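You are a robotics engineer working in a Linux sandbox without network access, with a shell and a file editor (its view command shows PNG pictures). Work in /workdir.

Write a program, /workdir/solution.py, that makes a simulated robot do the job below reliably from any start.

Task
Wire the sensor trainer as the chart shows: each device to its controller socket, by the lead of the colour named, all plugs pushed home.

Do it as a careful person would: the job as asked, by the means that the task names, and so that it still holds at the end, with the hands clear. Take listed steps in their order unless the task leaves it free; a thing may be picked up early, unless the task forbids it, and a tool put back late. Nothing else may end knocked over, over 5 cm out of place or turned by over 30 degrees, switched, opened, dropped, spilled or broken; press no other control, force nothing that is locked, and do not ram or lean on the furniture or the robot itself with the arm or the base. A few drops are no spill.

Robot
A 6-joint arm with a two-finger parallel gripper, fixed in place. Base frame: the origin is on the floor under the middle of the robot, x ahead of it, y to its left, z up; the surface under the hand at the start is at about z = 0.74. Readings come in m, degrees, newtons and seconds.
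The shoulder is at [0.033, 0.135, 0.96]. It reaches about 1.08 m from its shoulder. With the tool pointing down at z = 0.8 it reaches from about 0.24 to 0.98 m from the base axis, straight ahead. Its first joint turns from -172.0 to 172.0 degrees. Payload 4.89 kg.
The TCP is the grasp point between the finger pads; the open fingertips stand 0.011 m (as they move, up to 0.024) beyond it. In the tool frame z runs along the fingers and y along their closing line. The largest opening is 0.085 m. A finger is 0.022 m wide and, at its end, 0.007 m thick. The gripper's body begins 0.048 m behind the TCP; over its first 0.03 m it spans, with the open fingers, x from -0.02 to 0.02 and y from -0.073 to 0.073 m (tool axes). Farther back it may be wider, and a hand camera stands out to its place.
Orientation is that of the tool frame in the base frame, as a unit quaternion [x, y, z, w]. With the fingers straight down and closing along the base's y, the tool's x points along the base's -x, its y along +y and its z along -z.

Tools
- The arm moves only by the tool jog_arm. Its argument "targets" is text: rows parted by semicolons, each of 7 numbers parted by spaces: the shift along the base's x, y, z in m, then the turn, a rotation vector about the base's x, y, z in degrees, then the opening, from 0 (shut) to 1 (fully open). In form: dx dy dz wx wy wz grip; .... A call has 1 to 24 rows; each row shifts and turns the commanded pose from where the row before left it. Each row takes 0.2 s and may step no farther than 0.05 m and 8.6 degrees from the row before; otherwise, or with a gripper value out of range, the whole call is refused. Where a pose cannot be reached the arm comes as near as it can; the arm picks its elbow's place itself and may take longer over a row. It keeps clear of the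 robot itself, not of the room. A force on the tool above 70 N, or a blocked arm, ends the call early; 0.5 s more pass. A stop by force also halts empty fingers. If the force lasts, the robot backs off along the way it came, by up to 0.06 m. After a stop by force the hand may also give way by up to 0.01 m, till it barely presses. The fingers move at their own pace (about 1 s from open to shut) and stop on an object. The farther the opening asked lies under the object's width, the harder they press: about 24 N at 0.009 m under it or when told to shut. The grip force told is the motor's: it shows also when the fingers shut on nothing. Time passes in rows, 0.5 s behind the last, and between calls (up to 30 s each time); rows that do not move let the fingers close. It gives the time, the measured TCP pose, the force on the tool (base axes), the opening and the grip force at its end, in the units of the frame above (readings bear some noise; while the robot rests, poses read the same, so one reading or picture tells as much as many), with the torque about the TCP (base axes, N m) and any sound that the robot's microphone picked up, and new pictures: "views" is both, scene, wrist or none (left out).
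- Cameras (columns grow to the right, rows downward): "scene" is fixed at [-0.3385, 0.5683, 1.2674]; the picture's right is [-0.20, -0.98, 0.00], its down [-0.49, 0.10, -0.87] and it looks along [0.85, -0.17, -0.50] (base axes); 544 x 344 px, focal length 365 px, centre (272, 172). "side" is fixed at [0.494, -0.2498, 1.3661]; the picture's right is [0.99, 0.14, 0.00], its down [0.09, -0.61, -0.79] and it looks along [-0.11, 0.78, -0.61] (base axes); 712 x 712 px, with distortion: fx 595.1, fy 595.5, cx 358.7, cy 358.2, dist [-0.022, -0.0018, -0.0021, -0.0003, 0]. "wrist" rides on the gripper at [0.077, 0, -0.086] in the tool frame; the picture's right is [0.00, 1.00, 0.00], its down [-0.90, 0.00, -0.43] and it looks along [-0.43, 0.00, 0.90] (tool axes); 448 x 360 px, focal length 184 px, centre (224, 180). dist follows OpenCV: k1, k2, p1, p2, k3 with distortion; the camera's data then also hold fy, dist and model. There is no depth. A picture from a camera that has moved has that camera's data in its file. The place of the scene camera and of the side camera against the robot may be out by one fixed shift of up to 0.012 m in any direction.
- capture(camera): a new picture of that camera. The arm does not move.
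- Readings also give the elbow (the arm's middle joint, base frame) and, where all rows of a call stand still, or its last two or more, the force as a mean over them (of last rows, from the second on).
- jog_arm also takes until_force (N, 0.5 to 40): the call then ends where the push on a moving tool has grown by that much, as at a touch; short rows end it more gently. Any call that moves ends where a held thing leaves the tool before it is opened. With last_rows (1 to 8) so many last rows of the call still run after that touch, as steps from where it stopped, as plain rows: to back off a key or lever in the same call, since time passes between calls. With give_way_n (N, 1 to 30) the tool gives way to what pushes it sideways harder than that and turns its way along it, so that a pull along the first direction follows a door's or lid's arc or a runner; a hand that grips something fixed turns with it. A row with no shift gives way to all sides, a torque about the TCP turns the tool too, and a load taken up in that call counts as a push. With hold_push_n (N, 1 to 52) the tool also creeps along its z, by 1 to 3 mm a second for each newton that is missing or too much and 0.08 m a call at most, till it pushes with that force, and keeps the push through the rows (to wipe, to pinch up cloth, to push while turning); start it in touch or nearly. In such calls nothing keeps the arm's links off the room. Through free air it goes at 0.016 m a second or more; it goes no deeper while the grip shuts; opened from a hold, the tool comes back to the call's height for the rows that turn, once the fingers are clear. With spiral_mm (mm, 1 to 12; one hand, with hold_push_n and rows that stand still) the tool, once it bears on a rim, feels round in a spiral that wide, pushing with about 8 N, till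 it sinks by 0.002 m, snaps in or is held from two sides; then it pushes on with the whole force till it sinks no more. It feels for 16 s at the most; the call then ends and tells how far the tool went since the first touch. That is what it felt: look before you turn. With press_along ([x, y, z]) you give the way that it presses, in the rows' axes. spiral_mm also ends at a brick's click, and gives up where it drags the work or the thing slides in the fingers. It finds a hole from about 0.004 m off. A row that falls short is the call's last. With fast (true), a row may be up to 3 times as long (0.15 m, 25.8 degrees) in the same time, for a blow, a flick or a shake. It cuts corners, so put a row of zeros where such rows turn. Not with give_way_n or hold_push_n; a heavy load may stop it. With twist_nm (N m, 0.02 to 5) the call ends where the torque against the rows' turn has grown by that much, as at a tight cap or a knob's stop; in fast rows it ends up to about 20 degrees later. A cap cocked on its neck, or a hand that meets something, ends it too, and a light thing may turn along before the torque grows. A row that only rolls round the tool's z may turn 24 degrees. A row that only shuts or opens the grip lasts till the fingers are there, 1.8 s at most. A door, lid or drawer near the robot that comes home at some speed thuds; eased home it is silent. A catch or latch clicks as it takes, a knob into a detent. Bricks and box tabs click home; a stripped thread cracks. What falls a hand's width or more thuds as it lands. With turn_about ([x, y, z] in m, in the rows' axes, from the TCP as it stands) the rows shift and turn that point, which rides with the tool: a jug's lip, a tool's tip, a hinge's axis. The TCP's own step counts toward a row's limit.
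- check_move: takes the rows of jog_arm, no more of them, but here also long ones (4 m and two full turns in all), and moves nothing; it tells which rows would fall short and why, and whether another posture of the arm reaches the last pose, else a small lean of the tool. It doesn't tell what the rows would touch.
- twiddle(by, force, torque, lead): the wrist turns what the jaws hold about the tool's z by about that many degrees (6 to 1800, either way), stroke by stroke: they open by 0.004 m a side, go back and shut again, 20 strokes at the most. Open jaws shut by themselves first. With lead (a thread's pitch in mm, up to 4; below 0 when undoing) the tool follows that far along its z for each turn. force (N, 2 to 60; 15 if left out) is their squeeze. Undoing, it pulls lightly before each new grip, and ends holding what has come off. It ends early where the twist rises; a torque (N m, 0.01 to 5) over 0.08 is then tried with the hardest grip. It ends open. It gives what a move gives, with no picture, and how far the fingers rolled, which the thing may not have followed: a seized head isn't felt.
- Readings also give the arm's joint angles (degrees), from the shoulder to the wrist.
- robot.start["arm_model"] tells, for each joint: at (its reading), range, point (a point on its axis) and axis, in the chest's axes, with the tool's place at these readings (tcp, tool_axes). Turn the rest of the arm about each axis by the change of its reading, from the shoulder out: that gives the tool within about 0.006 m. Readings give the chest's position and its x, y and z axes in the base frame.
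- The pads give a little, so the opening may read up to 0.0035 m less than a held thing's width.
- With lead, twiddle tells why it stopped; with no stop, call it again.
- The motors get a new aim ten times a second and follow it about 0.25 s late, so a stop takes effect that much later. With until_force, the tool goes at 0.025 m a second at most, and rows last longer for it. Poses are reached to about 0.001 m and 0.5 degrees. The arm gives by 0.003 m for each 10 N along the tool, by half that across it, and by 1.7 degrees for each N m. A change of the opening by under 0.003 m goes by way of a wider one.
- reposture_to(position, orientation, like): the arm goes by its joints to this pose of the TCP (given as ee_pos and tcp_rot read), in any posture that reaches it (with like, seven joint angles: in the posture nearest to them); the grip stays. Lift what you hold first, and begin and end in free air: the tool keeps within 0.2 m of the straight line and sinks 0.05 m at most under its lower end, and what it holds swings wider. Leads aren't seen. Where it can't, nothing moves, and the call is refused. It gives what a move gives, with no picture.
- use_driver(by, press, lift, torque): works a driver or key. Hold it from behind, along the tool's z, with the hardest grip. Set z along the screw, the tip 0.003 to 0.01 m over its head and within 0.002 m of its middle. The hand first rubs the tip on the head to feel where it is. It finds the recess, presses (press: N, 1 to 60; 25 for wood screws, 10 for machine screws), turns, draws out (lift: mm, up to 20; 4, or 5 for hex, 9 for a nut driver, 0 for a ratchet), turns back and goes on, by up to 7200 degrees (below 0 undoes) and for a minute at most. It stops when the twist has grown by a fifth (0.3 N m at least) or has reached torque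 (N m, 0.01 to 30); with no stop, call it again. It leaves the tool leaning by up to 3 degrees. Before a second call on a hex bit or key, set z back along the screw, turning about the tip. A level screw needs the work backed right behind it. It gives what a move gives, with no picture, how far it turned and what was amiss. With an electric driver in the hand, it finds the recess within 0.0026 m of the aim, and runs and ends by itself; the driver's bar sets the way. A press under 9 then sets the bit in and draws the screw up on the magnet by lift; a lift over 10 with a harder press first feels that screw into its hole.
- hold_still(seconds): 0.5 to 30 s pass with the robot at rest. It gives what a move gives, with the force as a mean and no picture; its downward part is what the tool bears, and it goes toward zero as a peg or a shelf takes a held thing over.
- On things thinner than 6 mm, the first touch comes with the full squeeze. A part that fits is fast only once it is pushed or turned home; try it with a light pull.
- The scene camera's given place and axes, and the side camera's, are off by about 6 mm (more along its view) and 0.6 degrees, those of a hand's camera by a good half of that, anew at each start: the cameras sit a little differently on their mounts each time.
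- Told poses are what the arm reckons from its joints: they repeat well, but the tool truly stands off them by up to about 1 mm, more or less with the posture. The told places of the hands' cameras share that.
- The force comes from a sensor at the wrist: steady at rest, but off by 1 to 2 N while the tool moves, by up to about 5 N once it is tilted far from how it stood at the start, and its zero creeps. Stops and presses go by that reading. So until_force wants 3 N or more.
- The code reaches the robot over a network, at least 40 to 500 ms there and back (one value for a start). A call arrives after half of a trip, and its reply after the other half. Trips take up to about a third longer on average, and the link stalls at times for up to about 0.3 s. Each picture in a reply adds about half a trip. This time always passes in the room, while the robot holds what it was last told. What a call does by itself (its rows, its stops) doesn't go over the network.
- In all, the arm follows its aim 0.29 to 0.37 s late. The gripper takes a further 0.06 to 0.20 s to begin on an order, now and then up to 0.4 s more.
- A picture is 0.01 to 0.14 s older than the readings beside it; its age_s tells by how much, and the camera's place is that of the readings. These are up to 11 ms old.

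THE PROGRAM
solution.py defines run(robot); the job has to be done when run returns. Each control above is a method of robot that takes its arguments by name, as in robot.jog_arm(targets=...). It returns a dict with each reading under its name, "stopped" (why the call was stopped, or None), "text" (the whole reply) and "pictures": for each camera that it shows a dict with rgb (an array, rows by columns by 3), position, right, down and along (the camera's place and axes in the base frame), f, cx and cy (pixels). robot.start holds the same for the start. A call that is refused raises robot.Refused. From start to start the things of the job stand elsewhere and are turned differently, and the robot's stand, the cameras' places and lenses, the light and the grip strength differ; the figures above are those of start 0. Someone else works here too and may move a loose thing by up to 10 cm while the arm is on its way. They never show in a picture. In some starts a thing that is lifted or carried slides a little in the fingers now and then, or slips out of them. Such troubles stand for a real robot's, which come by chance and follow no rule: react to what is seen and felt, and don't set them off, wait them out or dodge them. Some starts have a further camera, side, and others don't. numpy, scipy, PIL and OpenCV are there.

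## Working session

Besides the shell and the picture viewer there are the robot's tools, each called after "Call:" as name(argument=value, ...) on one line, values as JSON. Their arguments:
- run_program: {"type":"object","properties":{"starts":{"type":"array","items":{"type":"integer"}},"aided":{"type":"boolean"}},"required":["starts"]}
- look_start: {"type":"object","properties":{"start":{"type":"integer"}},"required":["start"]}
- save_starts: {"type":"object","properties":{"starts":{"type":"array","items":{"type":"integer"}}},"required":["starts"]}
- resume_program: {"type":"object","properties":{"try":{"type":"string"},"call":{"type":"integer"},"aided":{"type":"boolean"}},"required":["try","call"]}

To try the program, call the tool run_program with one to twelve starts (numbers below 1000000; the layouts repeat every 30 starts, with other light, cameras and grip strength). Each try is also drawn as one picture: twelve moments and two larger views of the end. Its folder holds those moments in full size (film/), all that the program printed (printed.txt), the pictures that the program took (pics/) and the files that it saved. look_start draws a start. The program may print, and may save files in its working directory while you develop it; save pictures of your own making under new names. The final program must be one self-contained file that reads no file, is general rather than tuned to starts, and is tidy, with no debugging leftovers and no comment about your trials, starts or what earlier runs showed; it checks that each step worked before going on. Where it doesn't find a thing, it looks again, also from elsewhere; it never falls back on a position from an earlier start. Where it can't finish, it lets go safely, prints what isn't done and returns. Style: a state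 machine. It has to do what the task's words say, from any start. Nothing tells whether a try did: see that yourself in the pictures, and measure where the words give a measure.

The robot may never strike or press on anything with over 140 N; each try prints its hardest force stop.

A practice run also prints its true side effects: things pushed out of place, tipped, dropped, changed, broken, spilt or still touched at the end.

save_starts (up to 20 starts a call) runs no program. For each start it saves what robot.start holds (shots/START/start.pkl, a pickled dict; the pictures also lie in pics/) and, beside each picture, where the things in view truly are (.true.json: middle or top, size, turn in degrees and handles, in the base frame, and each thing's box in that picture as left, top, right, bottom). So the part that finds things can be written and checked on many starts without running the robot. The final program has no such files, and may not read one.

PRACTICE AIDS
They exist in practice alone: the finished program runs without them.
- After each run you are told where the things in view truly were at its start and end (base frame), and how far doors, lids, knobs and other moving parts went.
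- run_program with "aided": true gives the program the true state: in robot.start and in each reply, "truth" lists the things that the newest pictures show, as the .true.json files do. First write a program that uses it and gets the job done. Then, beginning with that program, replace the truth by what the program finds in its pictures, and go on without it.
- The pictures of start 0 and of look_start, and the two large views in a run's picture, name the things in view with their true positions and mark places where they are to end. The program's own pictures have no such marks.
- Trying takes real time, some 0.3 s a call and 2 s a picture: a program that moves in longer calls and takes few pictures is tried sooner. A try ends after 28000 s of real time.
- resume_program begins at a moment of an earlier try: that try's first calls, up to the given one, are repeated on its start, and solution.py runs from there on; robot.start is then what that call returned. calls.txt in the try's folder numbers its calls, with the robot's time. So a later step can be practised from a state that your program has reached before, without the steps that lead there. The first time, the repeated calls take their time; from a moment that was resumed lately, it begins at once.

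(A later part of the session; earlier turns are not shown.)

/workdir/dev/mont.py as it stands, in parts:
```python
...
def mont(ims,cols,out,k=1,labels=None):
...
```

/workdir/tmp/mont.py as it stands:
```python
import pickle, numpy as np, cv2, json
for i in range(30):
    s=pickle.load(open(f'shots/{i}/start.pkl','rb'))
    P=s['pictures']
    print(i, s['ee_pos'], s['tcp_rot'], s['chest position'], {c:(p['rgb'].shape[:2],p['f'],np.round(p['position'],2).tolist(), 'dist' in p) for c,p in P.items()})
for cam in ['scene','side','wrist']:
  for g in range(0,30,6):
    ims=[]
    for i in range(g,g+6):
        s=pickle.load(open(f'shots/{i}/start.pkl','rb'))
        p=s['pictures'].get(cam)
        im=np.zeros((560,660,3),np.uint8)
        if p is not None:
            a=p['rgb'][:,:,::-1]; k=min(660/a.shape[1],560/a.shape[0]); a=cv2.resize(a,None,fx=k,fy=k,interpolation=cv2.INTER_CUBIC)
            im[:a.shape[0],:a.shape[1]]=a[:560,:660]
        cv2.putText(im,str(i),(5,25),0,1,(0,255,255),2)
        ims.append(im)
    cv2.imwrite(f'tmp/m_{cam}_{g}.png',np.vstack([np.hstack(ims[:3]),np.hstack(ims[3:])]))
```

View /workdir/tmp/a.png

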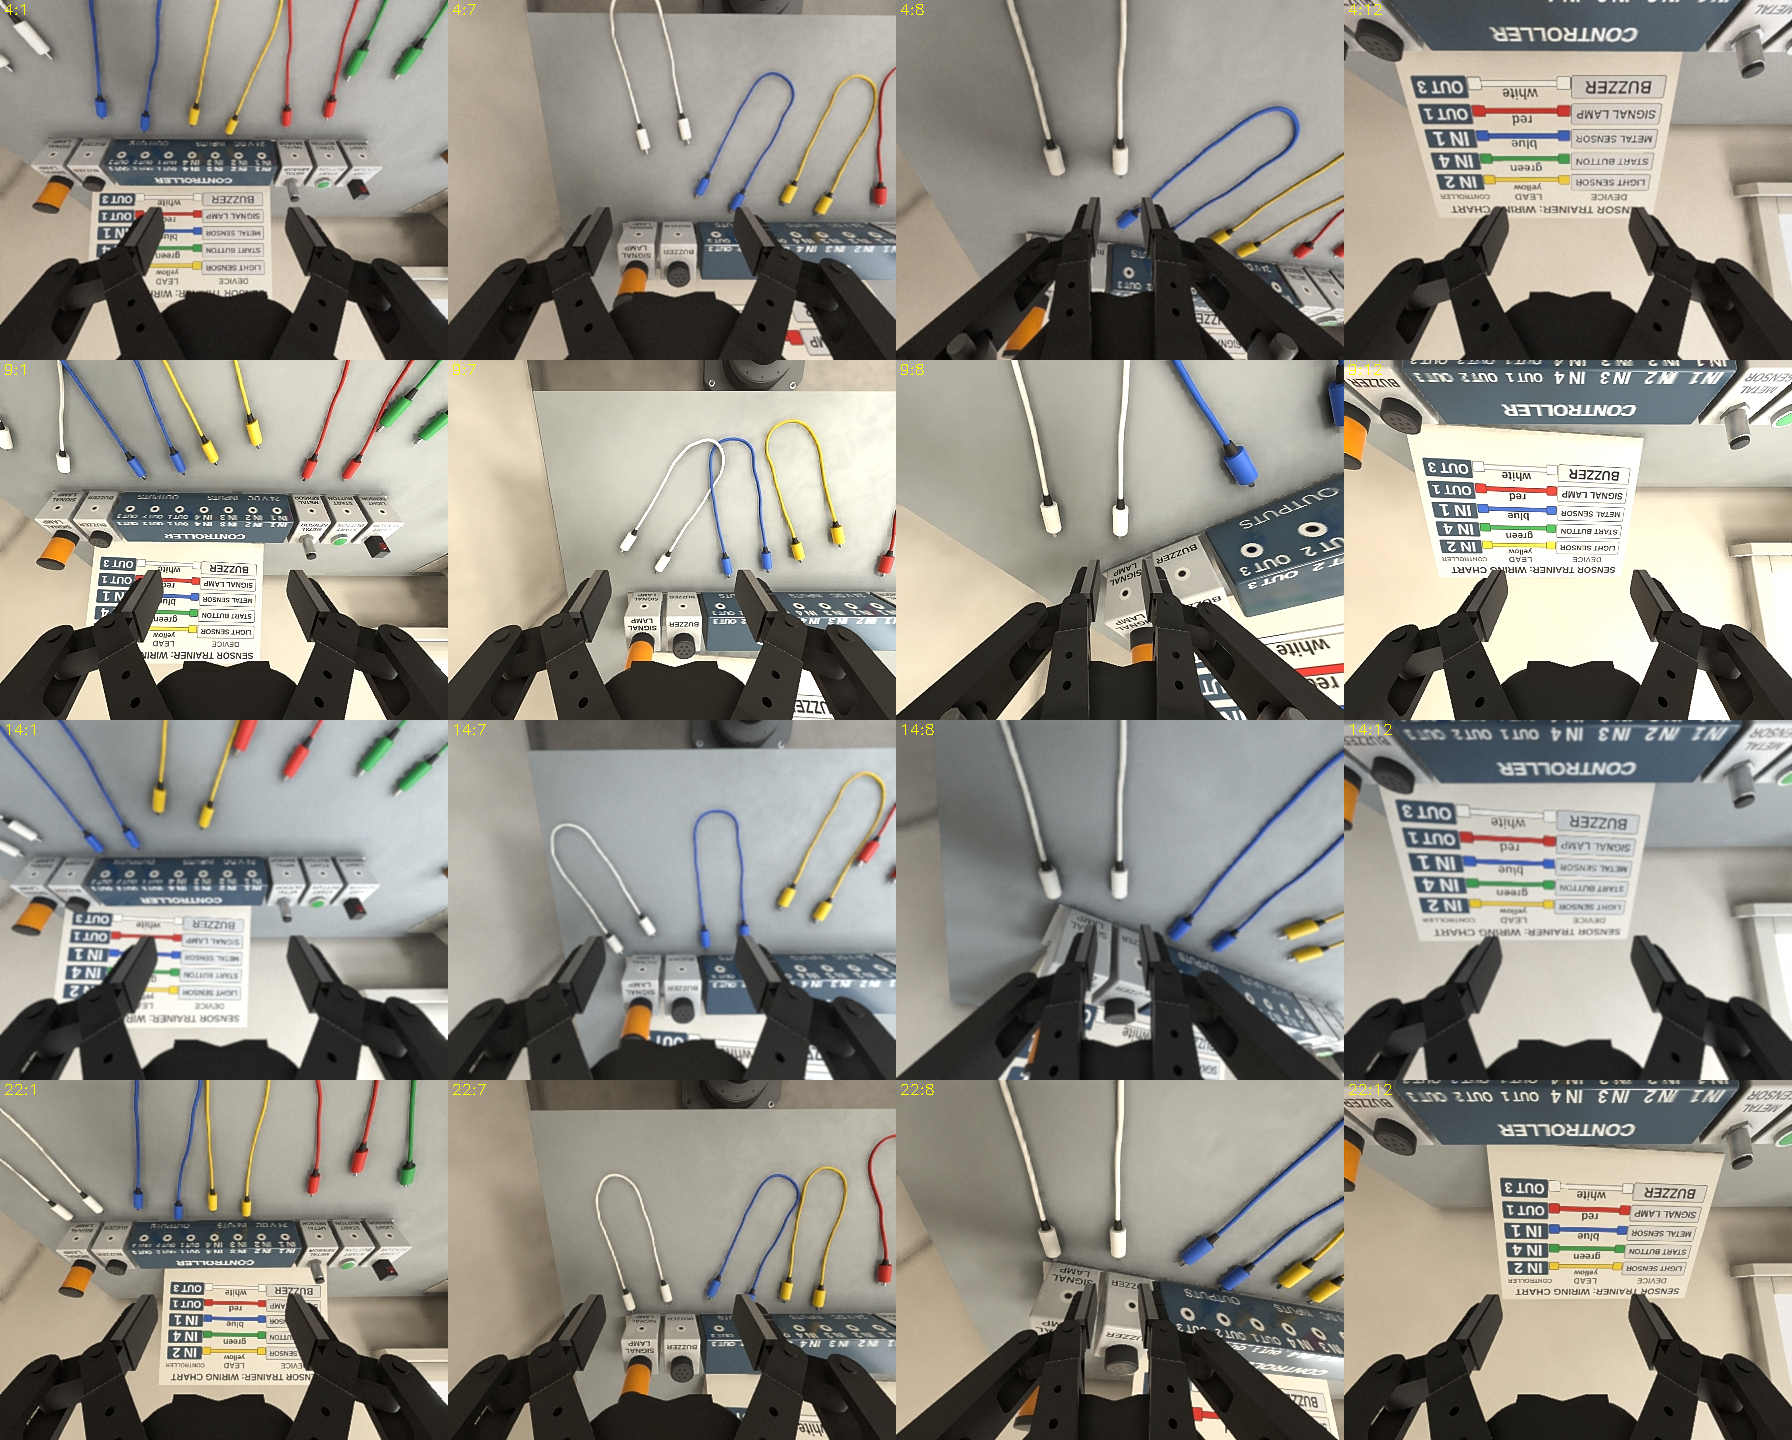

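```bash
cd /workdir; ls; ls dev runs | head -80; cat dev/v1.py
```

```text
dev
pics
runs
shots
solution.py
start0
tmp
dev:
base.py
exp1.py
exp2.py
geo.py
geo2.py
geo3.py
geo4.py
logtail.py
mont.py
v1.py

runs:
002_start1
004_start0
005_start0
006_start0
006_start20
006_start25
006_start3
007_start1
007_start13
007_start14
007_start18
007_start2
007_start22
007_start24
007_start28
007_start4
007_start5
007_start6
007_start9
import cv2
import numpy as np
from scipy.optimize import least_squares
from scipy.spatial.transform import Rotation

UP = np.array([0.0, 0.0, 1.0])
BENCH_GUESS = 0.74
SOCKET_HEIGHT = 0.050
TRAINER_TOP = 0.077
SOCKETS = {
    "LIGHT SENSOR": -0.310, "START BUTTON": -0.248, "METAL SENSOR": -0.186,
    "IN 1": -0.126, "IN 2": -0.084, "IN 3": -0.042, "IN 4": 0.0,
    "OUT 1": 0.042, "OUT 2": 0.084, "OUT 3": 0.126,
    "BUZZER": 0.186, "SIGNAL LAMP": 0.248,
}


def heading(yaw):
    """Level unit vector at `yaw` degrees."""
    return np.array([np.cos(np.radians(yaw)), np.sin(np.radians(yaw)), 0.0])


def ramp(x, low, high):
    """0 at `low`, 1 at `high`, straight in between."""
    return np.clip((x - low) / (high - low), 0.0, 1.0)


class View:
    """A picture with its camera; `mount` corrects the camera's told place."""

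    def __init__(self, picture, mount=np.zeros(6)):
        self.picture = picture
        self.rgb = picture["rgb"].astype(np.float32)
        told = np.array([picture["right"], picture["down"], picture["along"]], float)
        self.position = np.asarray(picture["position"]) + mount[:3] @ told
        self.axes = Rotation.from_rotvec(mount[3:]).as_matrix().T @ told
        self.focal = np.array([picture["f"], picture.get("fy", picture["f"])])
        self.centre = np.array([picture["cx"], picture["cy"]]) - 0.5
        self.dist = picture.get("dist")

    def project(self, points):
        local = (points - self.position) @ self.axes.T
        xy = local[..., :2] / np.maximum(local[..., 2:], 1e-3)
        if self.dist is not None:
            k1, k2, p1, p2, k3 = self.dist
            x, y = xy[..., 0], xy[..., 1]
            r2 = np.minimum(x * x + y * y, 2.0)
            gain = 1 + r2 * (k1 + r2 * (k2 + r2 * k3))
            xy = np.stack([x * gain + 2 * p1 * x * y + p2 * (r2 + 2 * x * x),
                           y * gain + 2 * p2 * x * y + p1 * (r2 + 2 * y * y)], -1)
        return xy * self.focal + self.centre

    def sample(self, image, points, outside=0.0):
        """Values of `image` where the points are seen."""
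        return sample(image, self.project(points), outside)


def sample(image, pixels, outside=0.0):
    flat = np.clip(pixels.reshape(-1, 2), -9, 9999).astype(np.float32)
    count = len(flat)
    flat = np.resize(flat, (count // 1024 + 1, 1024, 2))
    values = cv2.remap(image, flat, None, cv2.INTER_LINEAR, borderValue=(outside,) * 3)
    return values.reshape((-1,) + image.shape[2:])[:count].reshape(pixels.shape[:-1] + image.shape[2:])


def grey_balanced(rgb):
    """The picture scaled so that its dull, bright parts are about (1, 1, 1)."""
    pixels = rgb.reshape(-1, 3)[::7]
    level = pixels.mean(1)
    return rgb / np.median(pixels[level >= np.median(level)], axis=0)


def trainer_maps(view):
    r, g, b = np.moveaxis(grey_balanced(cv2.GaussianBlur(view.rgb, (0, 0), 0.8)), -1, 0)
    blueness = (b - r) / (b + r + 0.05)
    navy = (ramp(blueness, 0.10, 0.18) * ramp(b, 0.9, 0.7) * ramp(b, 0.12, 0.2)
            * ramp((g - r) / (np.abs(b - r) + 0.01), 0.25, 0.35))
    orange = ramp(-blueness, 0.3, 0.45) * ramp(g / (r + 0.01), 0.35, 0.45) * ramp(g / (r + 0.01), 0.8, 0.7)
    pale = ramp(g, 0.45, 0.7) * ramp(np.abs(blueness), 0.16, 0.1)
    return np.dstack([navy, orange, pale]).astype(np.float32)


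def trainer_pattern():
    """Points (right, deep, high) on the trainer, and weights for navy, orange and pale there."""
    rows = []
    for s in np.linspace(-0.143, 0.143, 15):
        for deep, high in ((0.0, 0.013), (0.0, 0.037), (0.022, TRAINER_TOP), (0.055, TRAINER_TOP)):
            rows.append((s, deep, high, 1 / 60, 0, 0))
        for deep, high in ((-0.012, 0.0), (0.07, TRAINER_TOP)):
            rows.append((s, deep, high, -1 / 60, 0, 0))
    for s in (-0.310, -0.248, -0.186, 0.186, 0.248):
        for side in (-0.018, 0.018):
            for deep, high in ((0.0, 0.04), (0.0, 0.065), (0.008, TRAINER_TOP)):
                rows.append((s + side, deep, high, -1 / 60, 0, 1 / 100))
    for high in (0.10, 0.11, 0.12):
        rows.append((0.248, 0.04, high, 0, 0.1, 0))
    rows = np.array(rows)
    return rows[:, :3], rows[:, 3:]


def search_trainer(views, bench):
    """Rough (x, y, yaw) of the trainer's front from its colours, and how well it matches."""
    maps = [trainer_maps(view) for view in views]
    pattern, weights = trainer_pattern()

    def best_of(poses):
        turn = np.radians(poses[:, 2:])
        cos, sin = np.cos(turn), np.sin(turn)
        points = np.stack([poses[:, :1] + pattern[:, 0] * sin + pattern[:, 1] * cos,
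                           poses[:, 1:2] - pattern[:, 0] * cos + pattern[:, 1] * sin,
                           bench + pattern[:, 2] + 0 * turn], -1)
        scores = sum((view.sample(m, points) * weights).sum((1, 2)) for view, m in zip(views, maps))
        return poses[np.argmax(scores)], scores.max() / len(views)

    axis = np.arange(-1.2, 1.2, 0.015)
    cells = np.stack(np.meshgrid(axis, axis, [bench + SOCKET_HEIGHT]), -1).reshape(-1, 3)
    cells = cells[np.abs(np.hypot(cells[:, 0], cells[:, 1]) - 0.75) < 0.42]
    navy = sum(view.sample(cv2.blur(m[..., 0], (7, 7)), cells) for view, m in zip(views, maps))
    cells = cells[np.argsort(-navy)[:500]]
    outward = np.degrees(np.arctan2(cells[:, 1], cells[:, 0]))
    pose, score = best_of(np.concatenate([np.column_stack([cells[:, :2], outward + turn])
                                          for turn in range(-72, 73, 6)]))
    steps = np.stack(np.meshgrid(*[np.arange(-4, 5)] * 3), -1).reshape(-1, 3)
    for size in (0.008, 0.008, 0.004, 0.002):
        pose, score = best_of(pose + steps * [size, size, size * 250])
    return pose, score


class Trainer:
    """The trainer's frame: to the right along its front, deep into it, high above the bench."""

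    def __init__(self, x, y, yaw, bench):
        self.origin = np.array([x, y, bench])
        self.yaw = yaw
        self.bench = bench
        self.inward = heading(yaw)
        self.right = heading(yaw - 90)
        self.axes = np.array([self.right, self.inward, UP])

    def point(self, right, deep, high):
        return self.origin + np.stack(np.broadcast_arrays(right, deep, high), -1) @ self.axes

    def local(self, point):
        return (point - self.origin) @ self.axes.T

    def socket(self, name):
        return self.point(SOCKETS[name], 0.0, SOCKET_HEIGHT)


def peak(scores):
    """Place (column, row) and height of the maximum, finer than a cell; None at the border."""
    row, col = np.unravel_index(np.argmax(scores), scores.shape)
    if not (0 < row < scores.shape[0] - 1 and 0 < col < scores.shape[1] - 1):
        return None, 0.0

    def offset(a, b, c):
        return (c - a) / (2 * (2 * b - a - c) + 1e-9)

    return (np.array([col + offset(*scores[row, col - 1:col + 2]),
                      row + offset(*scores[row - 1:row + 2, col])]), scores[row, col])


def find_sockets(view, trainer, reach):
    """Pixels of the empty sockets (dark hole in a light ring) within `reach` of their places."""
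    cell, half = 0.00025, 27
    radius = np.hypot(*np.meshgrid(*[np.arange(-half, half + 1) * cell] * 2))
    ring = cv2.GaussianBlur((radius > 0.0032).astype(np.float32), (0, 0), 3.2)
    mask = (radius < 0.0065).astype(np.float32)
    span = int(reach / cell)
    grid = np.arange(-span - half, span + half + 1) * cell
    grey = grey_balanced(view.rgb).mean(2).astype(np.float32)
    found = {}
    for name, right in SOCKETS.items():
        patch = view.sample(grey, trainer.point(right + grid, 0.0, SOCKET_HEIGHT - grid[:, None]))
        scores = np.nan_to_num(cv2.matchTemplate(patch, ring, cv2.TM_CCOEFF_NORMED, mask=mask),
                               posinf=0.0, neginf=0.0)
        contrast = cv2.matchTemplate(patch, mask * (ring - ring[mask > 0].mean()), cv2.TM_CCORR)
        contrast /= (mask * (ring - ring[mask > 0].mean()) ** 2).sum()
        place, score = peak(scores * (contrast > 0.25))
        if score > 0.93:
            shift = (place - span) * cell
            found[name] = view.project(trainer.point(right + shift[0], 0.0, SOCKET_HEIGHT - shift[1]))
    return found


def fit_trainer(sightings, trainer, bench_doubt):
    """Trainer pose and camera mount that best explain the sockets seen; also the pixel misfit."""
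    def misfit(x):
        model = Trainer(*x[:4])
        errors = []
        for picture, found in sightings:
            view = View(picture, x[4:])
            errors += [view.project(model.socket(name)) - pixel for name, pixel in found.items()]
        return np.concatenate([np.ravel(errors), x[4:7] / 0.01, x[7:] / 0.02,
                               [0.3 * (x[3] - trainer.bench) / bench_doubt]])

    guess = np.concatenate([trainer.origin[:2], [trainer.yaw, trainer.bench], np.zeros(6)])
    fit = least_squares(misfit, guess, loss="soft_l1", f_scale=0.4,
                        x_scale=[1e-3, 1e-3, 0.1] + [1e-3] * 7)
    return Trainer(*fit.x[:4]), fit.x[4:], np.median(np.abs(fit.fun[:-7]))


CAMERA_ON_TOOL = np.array([0.077, 0.0, -0.086])
FULL_OPENING = 0.085


def tool_axes(yaw, tilt):
    """Tool frame with the fingers down, leaning by `tilt` toward `yaw`, the camera behind."""
    z = heading(yaw) * np.sin(np.radians(tilt)) - UP * np.cos(np.radians(tilt))
    y = heading(yaw + 90)
    return np.column_stack([np.cross(y, z), y, z])


def wrap(angle):
    return (angle + 180.0) % 360.0 - 180.0


class Arm:
    """Moves the hand through poses (place, yaw, tilt) and keeps track of the commanded one."""

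    def __init__(self, robot):
        self.robot = robot
        self.reading = robot.start
        self.opening = min(self.reading["width"], FULL_OPENING)
        self.place, self.axes = self.tcp, self.measured_axes

    @property
    def tcp(self):
        return np.array(self.reading["ee_pos"])

    @property
    def measured_axes(self):
        return Rotation.from_quat(self.reading["tcp_rot"]).as_matrix()

    @property
    def force(self):
        return np.array(self.reading.get("mean force") or self.reading["ft_force"])

    @property
    def angles(self):
        yaw = np.degrees(np.arctan2(-self.axes[0, 1], self.axes[1, 1]))
        return yaw, np.degrees(np.arctan2(self.axes[:, 2] @ heading(yaw), -self.axes[2, 2]))

    def move(self, *poses, opening=None, step=0.045, rest=0, look=False, **options):
        """Go through the poses in turn; True if nothing stopped the arm."""
        if opening is not None:
            self.opening = opening
        place, (yaw, tilt) = self.place, self.angles
        path = []
        for pose in poses:
            goal, goal_yaw, goal_tilt = pose if isinstance(pose, tuple) else (pose, yaw, tilt)
            outward = np.degrees(np.arctan2(*(place + goal)[1::-1]))
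            turn = np.array([wrap(goal_yaw - outward) - wrap(yaw - outward), goal_tilt - tilt])
            count = int(max(np.linalg.norm(goal - place) / step, np.linalg.norm(turn) / 8.0)) + 1
            for part in np.arange(1, count + 1) / count:
                path.append((place + part * (goal - place), tool_axes(*((yaw, tilt) + part * turn))))
            place, yaw, tilt = goal, goal_yaw, goal_tilt
        path += [path[-1] if path else (self.place, self.axes)] * rest
        while path:
            chunk, path = path[:24], path[24:]
            rows = []
            for place, axes in chunk:
                turn = Rotation.from_matrix(axes @ self.axes.T).as_rotvec(degrees=True)
                rows.append(" ".join(f"{v:.6f}" for v in (*(place - self.place), *turn,
                                                          self.opening / FULL_OPENING)))
                self.place, self.axes = place, axes
            if look and not path:
                options["views"] = "wrist"
            self.reading = self.robot.jog_arm(targets=";".join(rows), **options)
            if self.reading["stopped"]:
                self.place = self.tcp
                if Rotation.from_matrix(self.axes @ self.measured_axes.T).magnitude() > 0.015:
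                    self.axes = self.measured_axes
                return False
        return True

    def picture(self):
        if "wrist" not in self.reading["pictures"]:
            self.reading = {**self.reading, "pictures": self.robot.capture(camera="wrist")["pictures"]}
        return self.reading["pictures"]["wrist"]


def camera_pose(trainer, right, deep, high, turn, tilt):
    """The hand pose that puts its camera at this place by the trainer."""
    yaw = trainer.yaw + turn
    return trainer.point(right, deep, high) - tool_axes(yaw, tilt) @ CAMERA_ON_TOOL, yaw, tilt
```

```bash
cd /workdir; cat dev/logtail.py; echo -----; cat dev/exp1.py; echo -----; cat dev/exp2.py; echo ----; cat dev/mont.py; nproc; free -g
```

```text
class _Logged:
    def __init__(self, robot):
        self._r = robot; self.start = robot.start; self.Refused = robot.Refused; self.log = [("start", {}, robot.start)]
    def __getattr__(self, name):
        import time
        f = getattr(self._r, name)
        def g(**k):
            t = time.time(); r = f(**k); self.log.append((name, k, r))
            if "ee_pos" in r:
                print("   #%d t=%.1f" % (len(self.log) - 1, r["t"]), r["ee_pos"], "F", r.get("mean force") or r["ft_force"], "w", r["width"], " ".join("%s=%s" % (a[:6], b) for a, b in k.items() if a != "targets"), (r["stopped"] or "")[:60], r.get("heard", ""), "real %.1f" % (time.time() - t))
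            else:
                print("   #%d %s" % (len(self.log) - 1, name))
            return r
        return g

_run = run
def run(robot):
    import pickle, sys, traceback
    L = _Logged(robot)
    out = sys.stdout
    sys.stdout = open("trace.txt", "w", buffering=1)
    try:
        _run(L)
    except Exception:
        traceback.print_exc(file=sys.stdout); raise
    finally:
        sys.stdout.close(); sys.stdout = out
        pickle.dump(L.log, open("log.pkl", "wb"))
        print(open("trace.txt").read().splitlines()[-1][:200])
-----

CHART = {"yellow": ("LIGHT SENSOR", "IN 2"), "green": ("START BUTTON", "IN 4"), "blue": ("METAL SENSOR", "IN 1"), "red": ("OUT 1", "SIGNAL LAMP"), "white": ("OUT 3", "BUZZER")}
def run(robot):
    arm = Arm(robot)
    pose, score = search_trainer([View(robot.start["pictures"]["scene"])], BENCH_GUESS)
    tr = Trainer(*pose, BENCH_GUESS); print(pose, score)
    p = camera_pose(tr, -0.03, -0.23, 0.27, 0, 30)
    arm.move(p, rest=1, look=True)
    pose, score = search_trainer([View(arm.picture())], BENCH_GUESS)
    tr = Trainer(*pose, BENCH_GUESS); print(pose, score)
    S = [(arm.picture(), find_sockets(View(arm.picture()), tr, 0.016))]
    tr, mount, e = fit_trainer(S, tr, 0.0005); print(len(S[0][1]), tr.origin, tr.yaw, mount, e)
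    for v in [(-0.16, -0.14, 0.17, -30, 30), (0.10, -0.14, 0.17, 30, 30), (0, -0.12, 0.24, 0, 0)]:
        arm.move(camera_pose(tr, *v), rest=1, look=True)
        S.append((arm.picture(), find_sockets(View(arm.picture(), mount), tr, 0.008)))
        tr, mount, e = fit_trainer(S, tr, 0.003); print(len(S[-1][1]), tr.origin, tr.yaw, np.round(mount*1000,2), e)
    T = 15
    def plugs(colour):
        return [x for x in arm.reading["truth"] if x["name"] == colour + " plug"]
    for colour in ["yellow", "green", "blue", "red", "white"]:
        free = list(CHART[colour])
        for k in range(2):
            for right in (-0.18, 0.14):
                arm.move(camera_pose(tr, right, -0.15, 0.32, 0, -10), opening=0.085, rest=1, look=True)
                if right < 0: P = plugs(colour)
                else: P += [x for x in plugs(colour) if x not in P]
            P = [x for x in P if x["centre"][2] < 0.775]
            print(colour, [(np.round(tr.local(np.array(x["centre"])), 3), round(wrap(x["yaw"] + 90 - tr.yaw)), x["tilt"]) for x in P])
            if not P: break
            P.sort(key=lambda x: tr.local(np.array(x["centre"]))[0])
            if k == 0:
                o = [(abs(tr.local(np.array(x["centre"]))[0] - SOCKETS[n]), i) for i, (x, n) in enumerate(zip(P, free))]
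                i = min(o)[1] if len(P) == 2 else 0
                pl, name = P[i], free.pop(i)
            else:
                pl, name = P[0], free.pop()
            c = np.array(pl["centre"]); yaw = pl["yaw"] + 90
            g = c - heading(yaw) * 0.006; g[2] = 0.7665
            arm.move((g + UP * 0.12 - heading(yaw) * 0.0, yaw, T), g + UP * 0.05, opening=0.03, rest=1, look=True)
            arm.move(g + UP * 0.012, step=0.03)
            arm.move(g - UP * 0.002, until_force=4, step=0.005)
            arm.move(arm.place + UP * 0.001)
            arm.move(opening=0.0, rest=1, look=True)
            z0 = arm.place[2]
            s = tr.socket(name); goal = s - tr.inward * 0.05; goal[2] = z0 + 0.0425
            up = arm.place - tr.inward * max(0, 0.06 + tr.local(arm.place)[1]) + UP * 0.075
            arm.move(arm.place + UP * 0.02, up, (goal + UP * 0.033 - tr.inward * 0.01, tr.yaw, T), goal, step=0.025, rest=1, look=True)
            print("   held", [(np.round(tr.local(np.array(x["centre"])) - tr.local(s), 4), round(wrap(x["yaw"] + 90 - tr.yaw)), x["tilt"]) for x in plugs(colour)], arm.place - arm.tcp)
            arm.move(goal + tr.inward * 0.015)
            arm.move(goal + tr.inward * 0.036, step=0.002, until_force=16, look=True)
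            print("   pushed", np.round(tr.local(arm.tcp) - tr.local(s), 4), arm.reading.get("heard"))
            arm.move(opening=0.028, rest=1)
            arm.move(arm.place + UP * 0.04 - tr.inward * 0.01, arm.place + UP * 0.1 - tr.inward * 0.05)
    arm.move(camera_pose(tr, -0.03, -0.23, 0.27, 0, 30), opening=0.085, rest=1, look=True)
    arm.move(camera_pose(tr, -0.03, -0.15, 0.35, 0, -10), rest=1, look=True)
-----

def run(robot):
    arm = Arm(robot)
    pose, score = search_trainer([View(robot.start["pictures"]["scene"])], BENCH_GUESS)
    tr = Trainer(*pose, BENCH_GUESS); print(pose, score)
    p = camera_pose(tr, -0.03, -0.23, 0.27, 0, 30)
    arm.move(p, opening=0.085, rest=1, look=True)
    pose, score = search_trainer([View(arm.picture())], BENCH_GUESS)
    tr = Trainer(*pose, BENCH_GUESS); print(pose, score)
    S = [(arm.picture(), find_sockets(View(arm.picture()), tr, 0.016))]
    tr, mount, e = fit_trainer(S, tr, 0.0005); print(len(S[0][1]), tr.origin, tr.yaw, e)
    for v in [(-0.16, -0.14, 0.17, -30, 30), (0.10, -0.14, 0.17, 30, 30), (0, -0.12, 0.24, 0, 0)]:
        arm.move(camera_pose(tr, *v), rest=1, look=True)
        S.append((arm.picture(), find_sockets(View(arm.picture(), mount), tr, 0.008)))
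        tr, mount, e = fit_trainer(S, tr, 0.003); print(len(S[-1][1]), tr.origin, tr.yaw, np.round(mount*1000,2), e)
    P = []
    for right in (-0.27, 0.0, 0.2):
        arm.move(camera_pose(tr, right, -0.18, 0.30, 0, -10), opening=0.085, rest=1, look=True)
        P += [x for x in arm.reading["truth"] if x not in P]
    for colour in ("white", "blue"):
        pl = [x for x in P if x["name"] == colour + " plug"][0]
        c = np.array(pl["centre"]); yaw = tr.yaw + wrap(2 * (pl["yaw"] + 90 - tr.yaw)) / 2
        g = c - heading(yaw) * 0.006; g[2] = 0.7665
        arm.move((g + UP * 0.12, yaw, 15), g + UP * 0.07, opening=0.03, rest=1, look=True)
        arm.move(g + UP * 0.12)
    arm.move(camera_pose(tr, 0, -0.13, 0.25, 0, 55), opening=0.085, rest=1, look=True)
    print("end")
----
import sys, cv2, numpy as np, os
def mont(ims,cols,out,k=1,labels=None):
    o=[]
    for i,im in enumerate(ims):
        if isinstance(im,str):
            lab=os.path.basename(im)[:-4]; im=cv2.imread(im)
        else: lab=str(i)
        if labels: lab=str(labels[i])
        im=cv2.resize(im,None,fx=k,fy=k,interpolation=cv2.INTER_CUBIC if k>1 else cv2.INTER_AREA) if k!=1 else im.copy()
        cv2.putText(im,lab,(3,14),0,0.5,(0,255,255),1); o.append(im)
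    H=max(i.shape[0] for i in o);W=max(i.shape[1] for i in o)
    rows=(len(o)+cols-1)//cols
    M=np.zeros((rows*H,cols*W,3),np.uint8)
    for i,im in enumerate(o): M[i//cols*H:i//cols*H+im.shape[0],i%cols*W:i%cols*W+im.shape[1]]=im
    cv2.imwrite(out,M)
if __name__=='__main__':
    mont(sys.argv[4:],int(sys.argv[2]),sys.argv[1],float(sys.argv[3]))
2
               total        used        free      shared  buff/cache   available
Mem:               3           0           3           0           0           3
Swap:              0           0           0
```

```bash
cd /workdir; cat tmp/seq.py; python3 -c "
import pickle
L=pickle.load(open('runs/007_start13/log.pkl','rb'))
for i,(n,k,r) in enumerate(L): print(i,n,list(r.get('pictures',{})), len(r.get('truth',[])))
for x in L[6][2]['truth']: print(x)
print(L[6][2]['text'])
"; cat > tmp/surv.py <<'E'
import sys,pickle,cv2,numpy as np
sys.path.insert(0,'dev')
from mont import mont
ims=[];labs=[]
for s in sys.argv[1:]:
    L=pickle.load(open(f'runs/007_start{s}/log.pkl','rb'))
    for i in (5,6,7):
        ims.append(cv2.rotate(L[i][2]['pictures']['wrist']['rgb'][...,::-1].copy(),cv2.ROTATE_180)); labs.append(f'{s}:{i}')
mont(ims,3,'tmp/a.png',1,labs)
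E
python3 tmp/surv.py 1 5 9 13
```

```text
import sys,pickle; sys.path.insert(0,'dev')
from mont import mont
L=pickle.load(open(sys.argv[1]+'/log.pkl','rb'))
I=[i for i,(n,k,r) in enumerate(L) if 'wrist' in r.get('pictures',{}) and r['ee_pos'][2]>0.95 and i>5]
sel=[i for j,i in enumerate(I) if j%2==int(sys.argv[2])][:12]
mont([L[i][2]['pictures']['wrist']['rgb'][:300,:,::-1] for i in sel],4,'tmp/a.png',1.05,sel)
0 start ['scene', 'wrist', 'side'] 15
1 jog_arm ['wrist'] 16
2 jog_arm ['wrist'] 16
3 jog_arm ['wrist'] 16
4 jog_arm ['wrist'] 16
5 jog_arm ['wrist'] 16
6 jog_arm ['wrist'] 16
7 jog_arm ['wrist'] 16
8 jog_arm ['wrist'] 15
9 jog_arm [] 15
10 jog_arm ['wrist'] 16
11 jog_arm [] 16
12 jog_arm ['wrist'] 16
{'name': 'yellow lead', 'centre': [0.639, -0.002, 0.743], 'corners': [[0.563, -0.014, 0.742], [0.726, -0.055, 0.747], [0.74, 0.011, 0.747], [0.574, 0.033, 0.742]], 'top_z': 0.748}
{'name': 'yellow plug', 'centre': [0.762, 0.006, 0.747], 'size': [0.015, 0.015, 0.05], 'yaw': -102.0, 'tilt': 90, 'foot_top_z': [0.74, 0.755]}
{'name': 'yellow plug', 'centre': [0.748, -0.06, 0.747], 'size': [0.015, 0.015, 0.05], 'yaw': -102.0, 'tilt': 90, 'foot_top_z': [0.74, 0.755]}
{'name': 'green lead', 'centre': [0.584, 0.155, 0.743], 'corners': [[0.507, 0.159, 0.741], [0.666, 0.095, 0.747], [0.685, 0.161, 0.747], [0.52, 0.198, 0.742]], 'top_z': 0.748}
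{'name': 'green plug', 'centre': [0.707, 0.154, 0.747], 'size': [0.015, 0.015, 0.05], 'yaw': -108.0, 'tilt': 90, 'foot_top_z': [0.74, 0.755]}
{'name': 'green plug', 'centre': [0.688, 0.089, 0.747], 'size': [0.015, 0.015, 0.05], 'yaw': -106.0, 'tilt': 90, 'foot_top_z': [0.74, 0.755]}
{'name': 'blue lead', 'centre': [0.62, -0.143, 0.743], 'corners': [[0.548, -0.121, 0.742], [0.548, -0.171, 0.742], [0.718, -0.171, 0.747], [0.713, -0.103, 0.747]], 'top_z': 0.748}
{'name': 'blue plug', 'centre': [0.736, -0.101, 0.747], 'size': [0.015, 0.015, 0.05], 'yaw': -86.0, 'tilt': 90, 'foot_top_z': [0.74, 0.755]}
{'name': 'blue plug', 'centre': [0.741, -0.169, 0.747], 'size': [0.015, 0.015, 0.05], 'yaw': -86.0, 'tilt': 90, 'foot_top_z': [0.74, 0.755]}
{'name': 'red lead', 'centre': [0.679, 0.159, 0.744], 'corners': [[0.603, 0.152, 0.744], [0.767, 0.104, 0.747], [0.776, 0.171, 0.747], [0.619, 0.2, 0.746]], 'top_z': 0.748}
{'name': 'red plug', 'centre': [0.798, 0.167, 0.747], 'size': [0.015, 0.015, 0.05], 'yaw': -102.0, 'tilt': 90, 'foot_top_z': [0.74, 0.755]}
{'name': 'red plug', 'centre': [0.79, 0.1, 0.747], 'size': [0.015, 0.015, 0.05], 'yaw': -102.0, 'tilt': 90, 'foot_top_z': [0.739, 0.756]}
{'name': 'white lead', 'centre': [0.591, -0.239, 0.743], 'corners': [[0.518, -0.214, 0.742], [0.653, -0.32, 0.747], [0.69, -0.263, 0.747], [0.541, -0.181, 0.742]], 'top_z': 0.748}
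{'name': 'white plug', 'centre': [0.709, -0.275, 0.747], 'size': [0.015, 0.015, 0.05], 'yaw': -123.0, 'tilt': 90, 'foot_top_z': [0.74, 0.755]}
{'name': 'white plug', 'centre': [0.672, -0.332, 0.747], 'size': [0.015, 0.015, 0.05], 'yaw': -123.0, 'tilt': 90, 'foot_top_z': [0.74, 0.755]}
{'name': 'wiring chart', 'centre': [1.09, -0.018, 0.873], 'size': [0.42, 0.193, 0.265], 'yaw': -97.0, 'tilt': 0, 'foot_top_z': [0.74, 1.005]}
t: 15.3
ee_pos: [0.7307, -0.0696, 0.9431]
tcp_rot: [0.001, 0.996, -0.001, -0.085]
ft_force: [-0.4, 0.5, -0.5]
torque: [-0.03, -0.04, 0.01]
width: 0.085
grasp_force: 0.1
joint angles: [-16.3, 32.8, 0.0, 74.9, 98.3, 92.8, -16.0]
elbow: [0.283, -0.0579, 1.3169]
joints allow a turn about the tool's z of: [190.0, -160.0]
chest position: [0.0002, -0.0, 0.96]
chest axes: [[1.0, -0.0001, 0.0], [0.0001, 1.0, 0.0], [0.0, 0.0, 1.0]]
```

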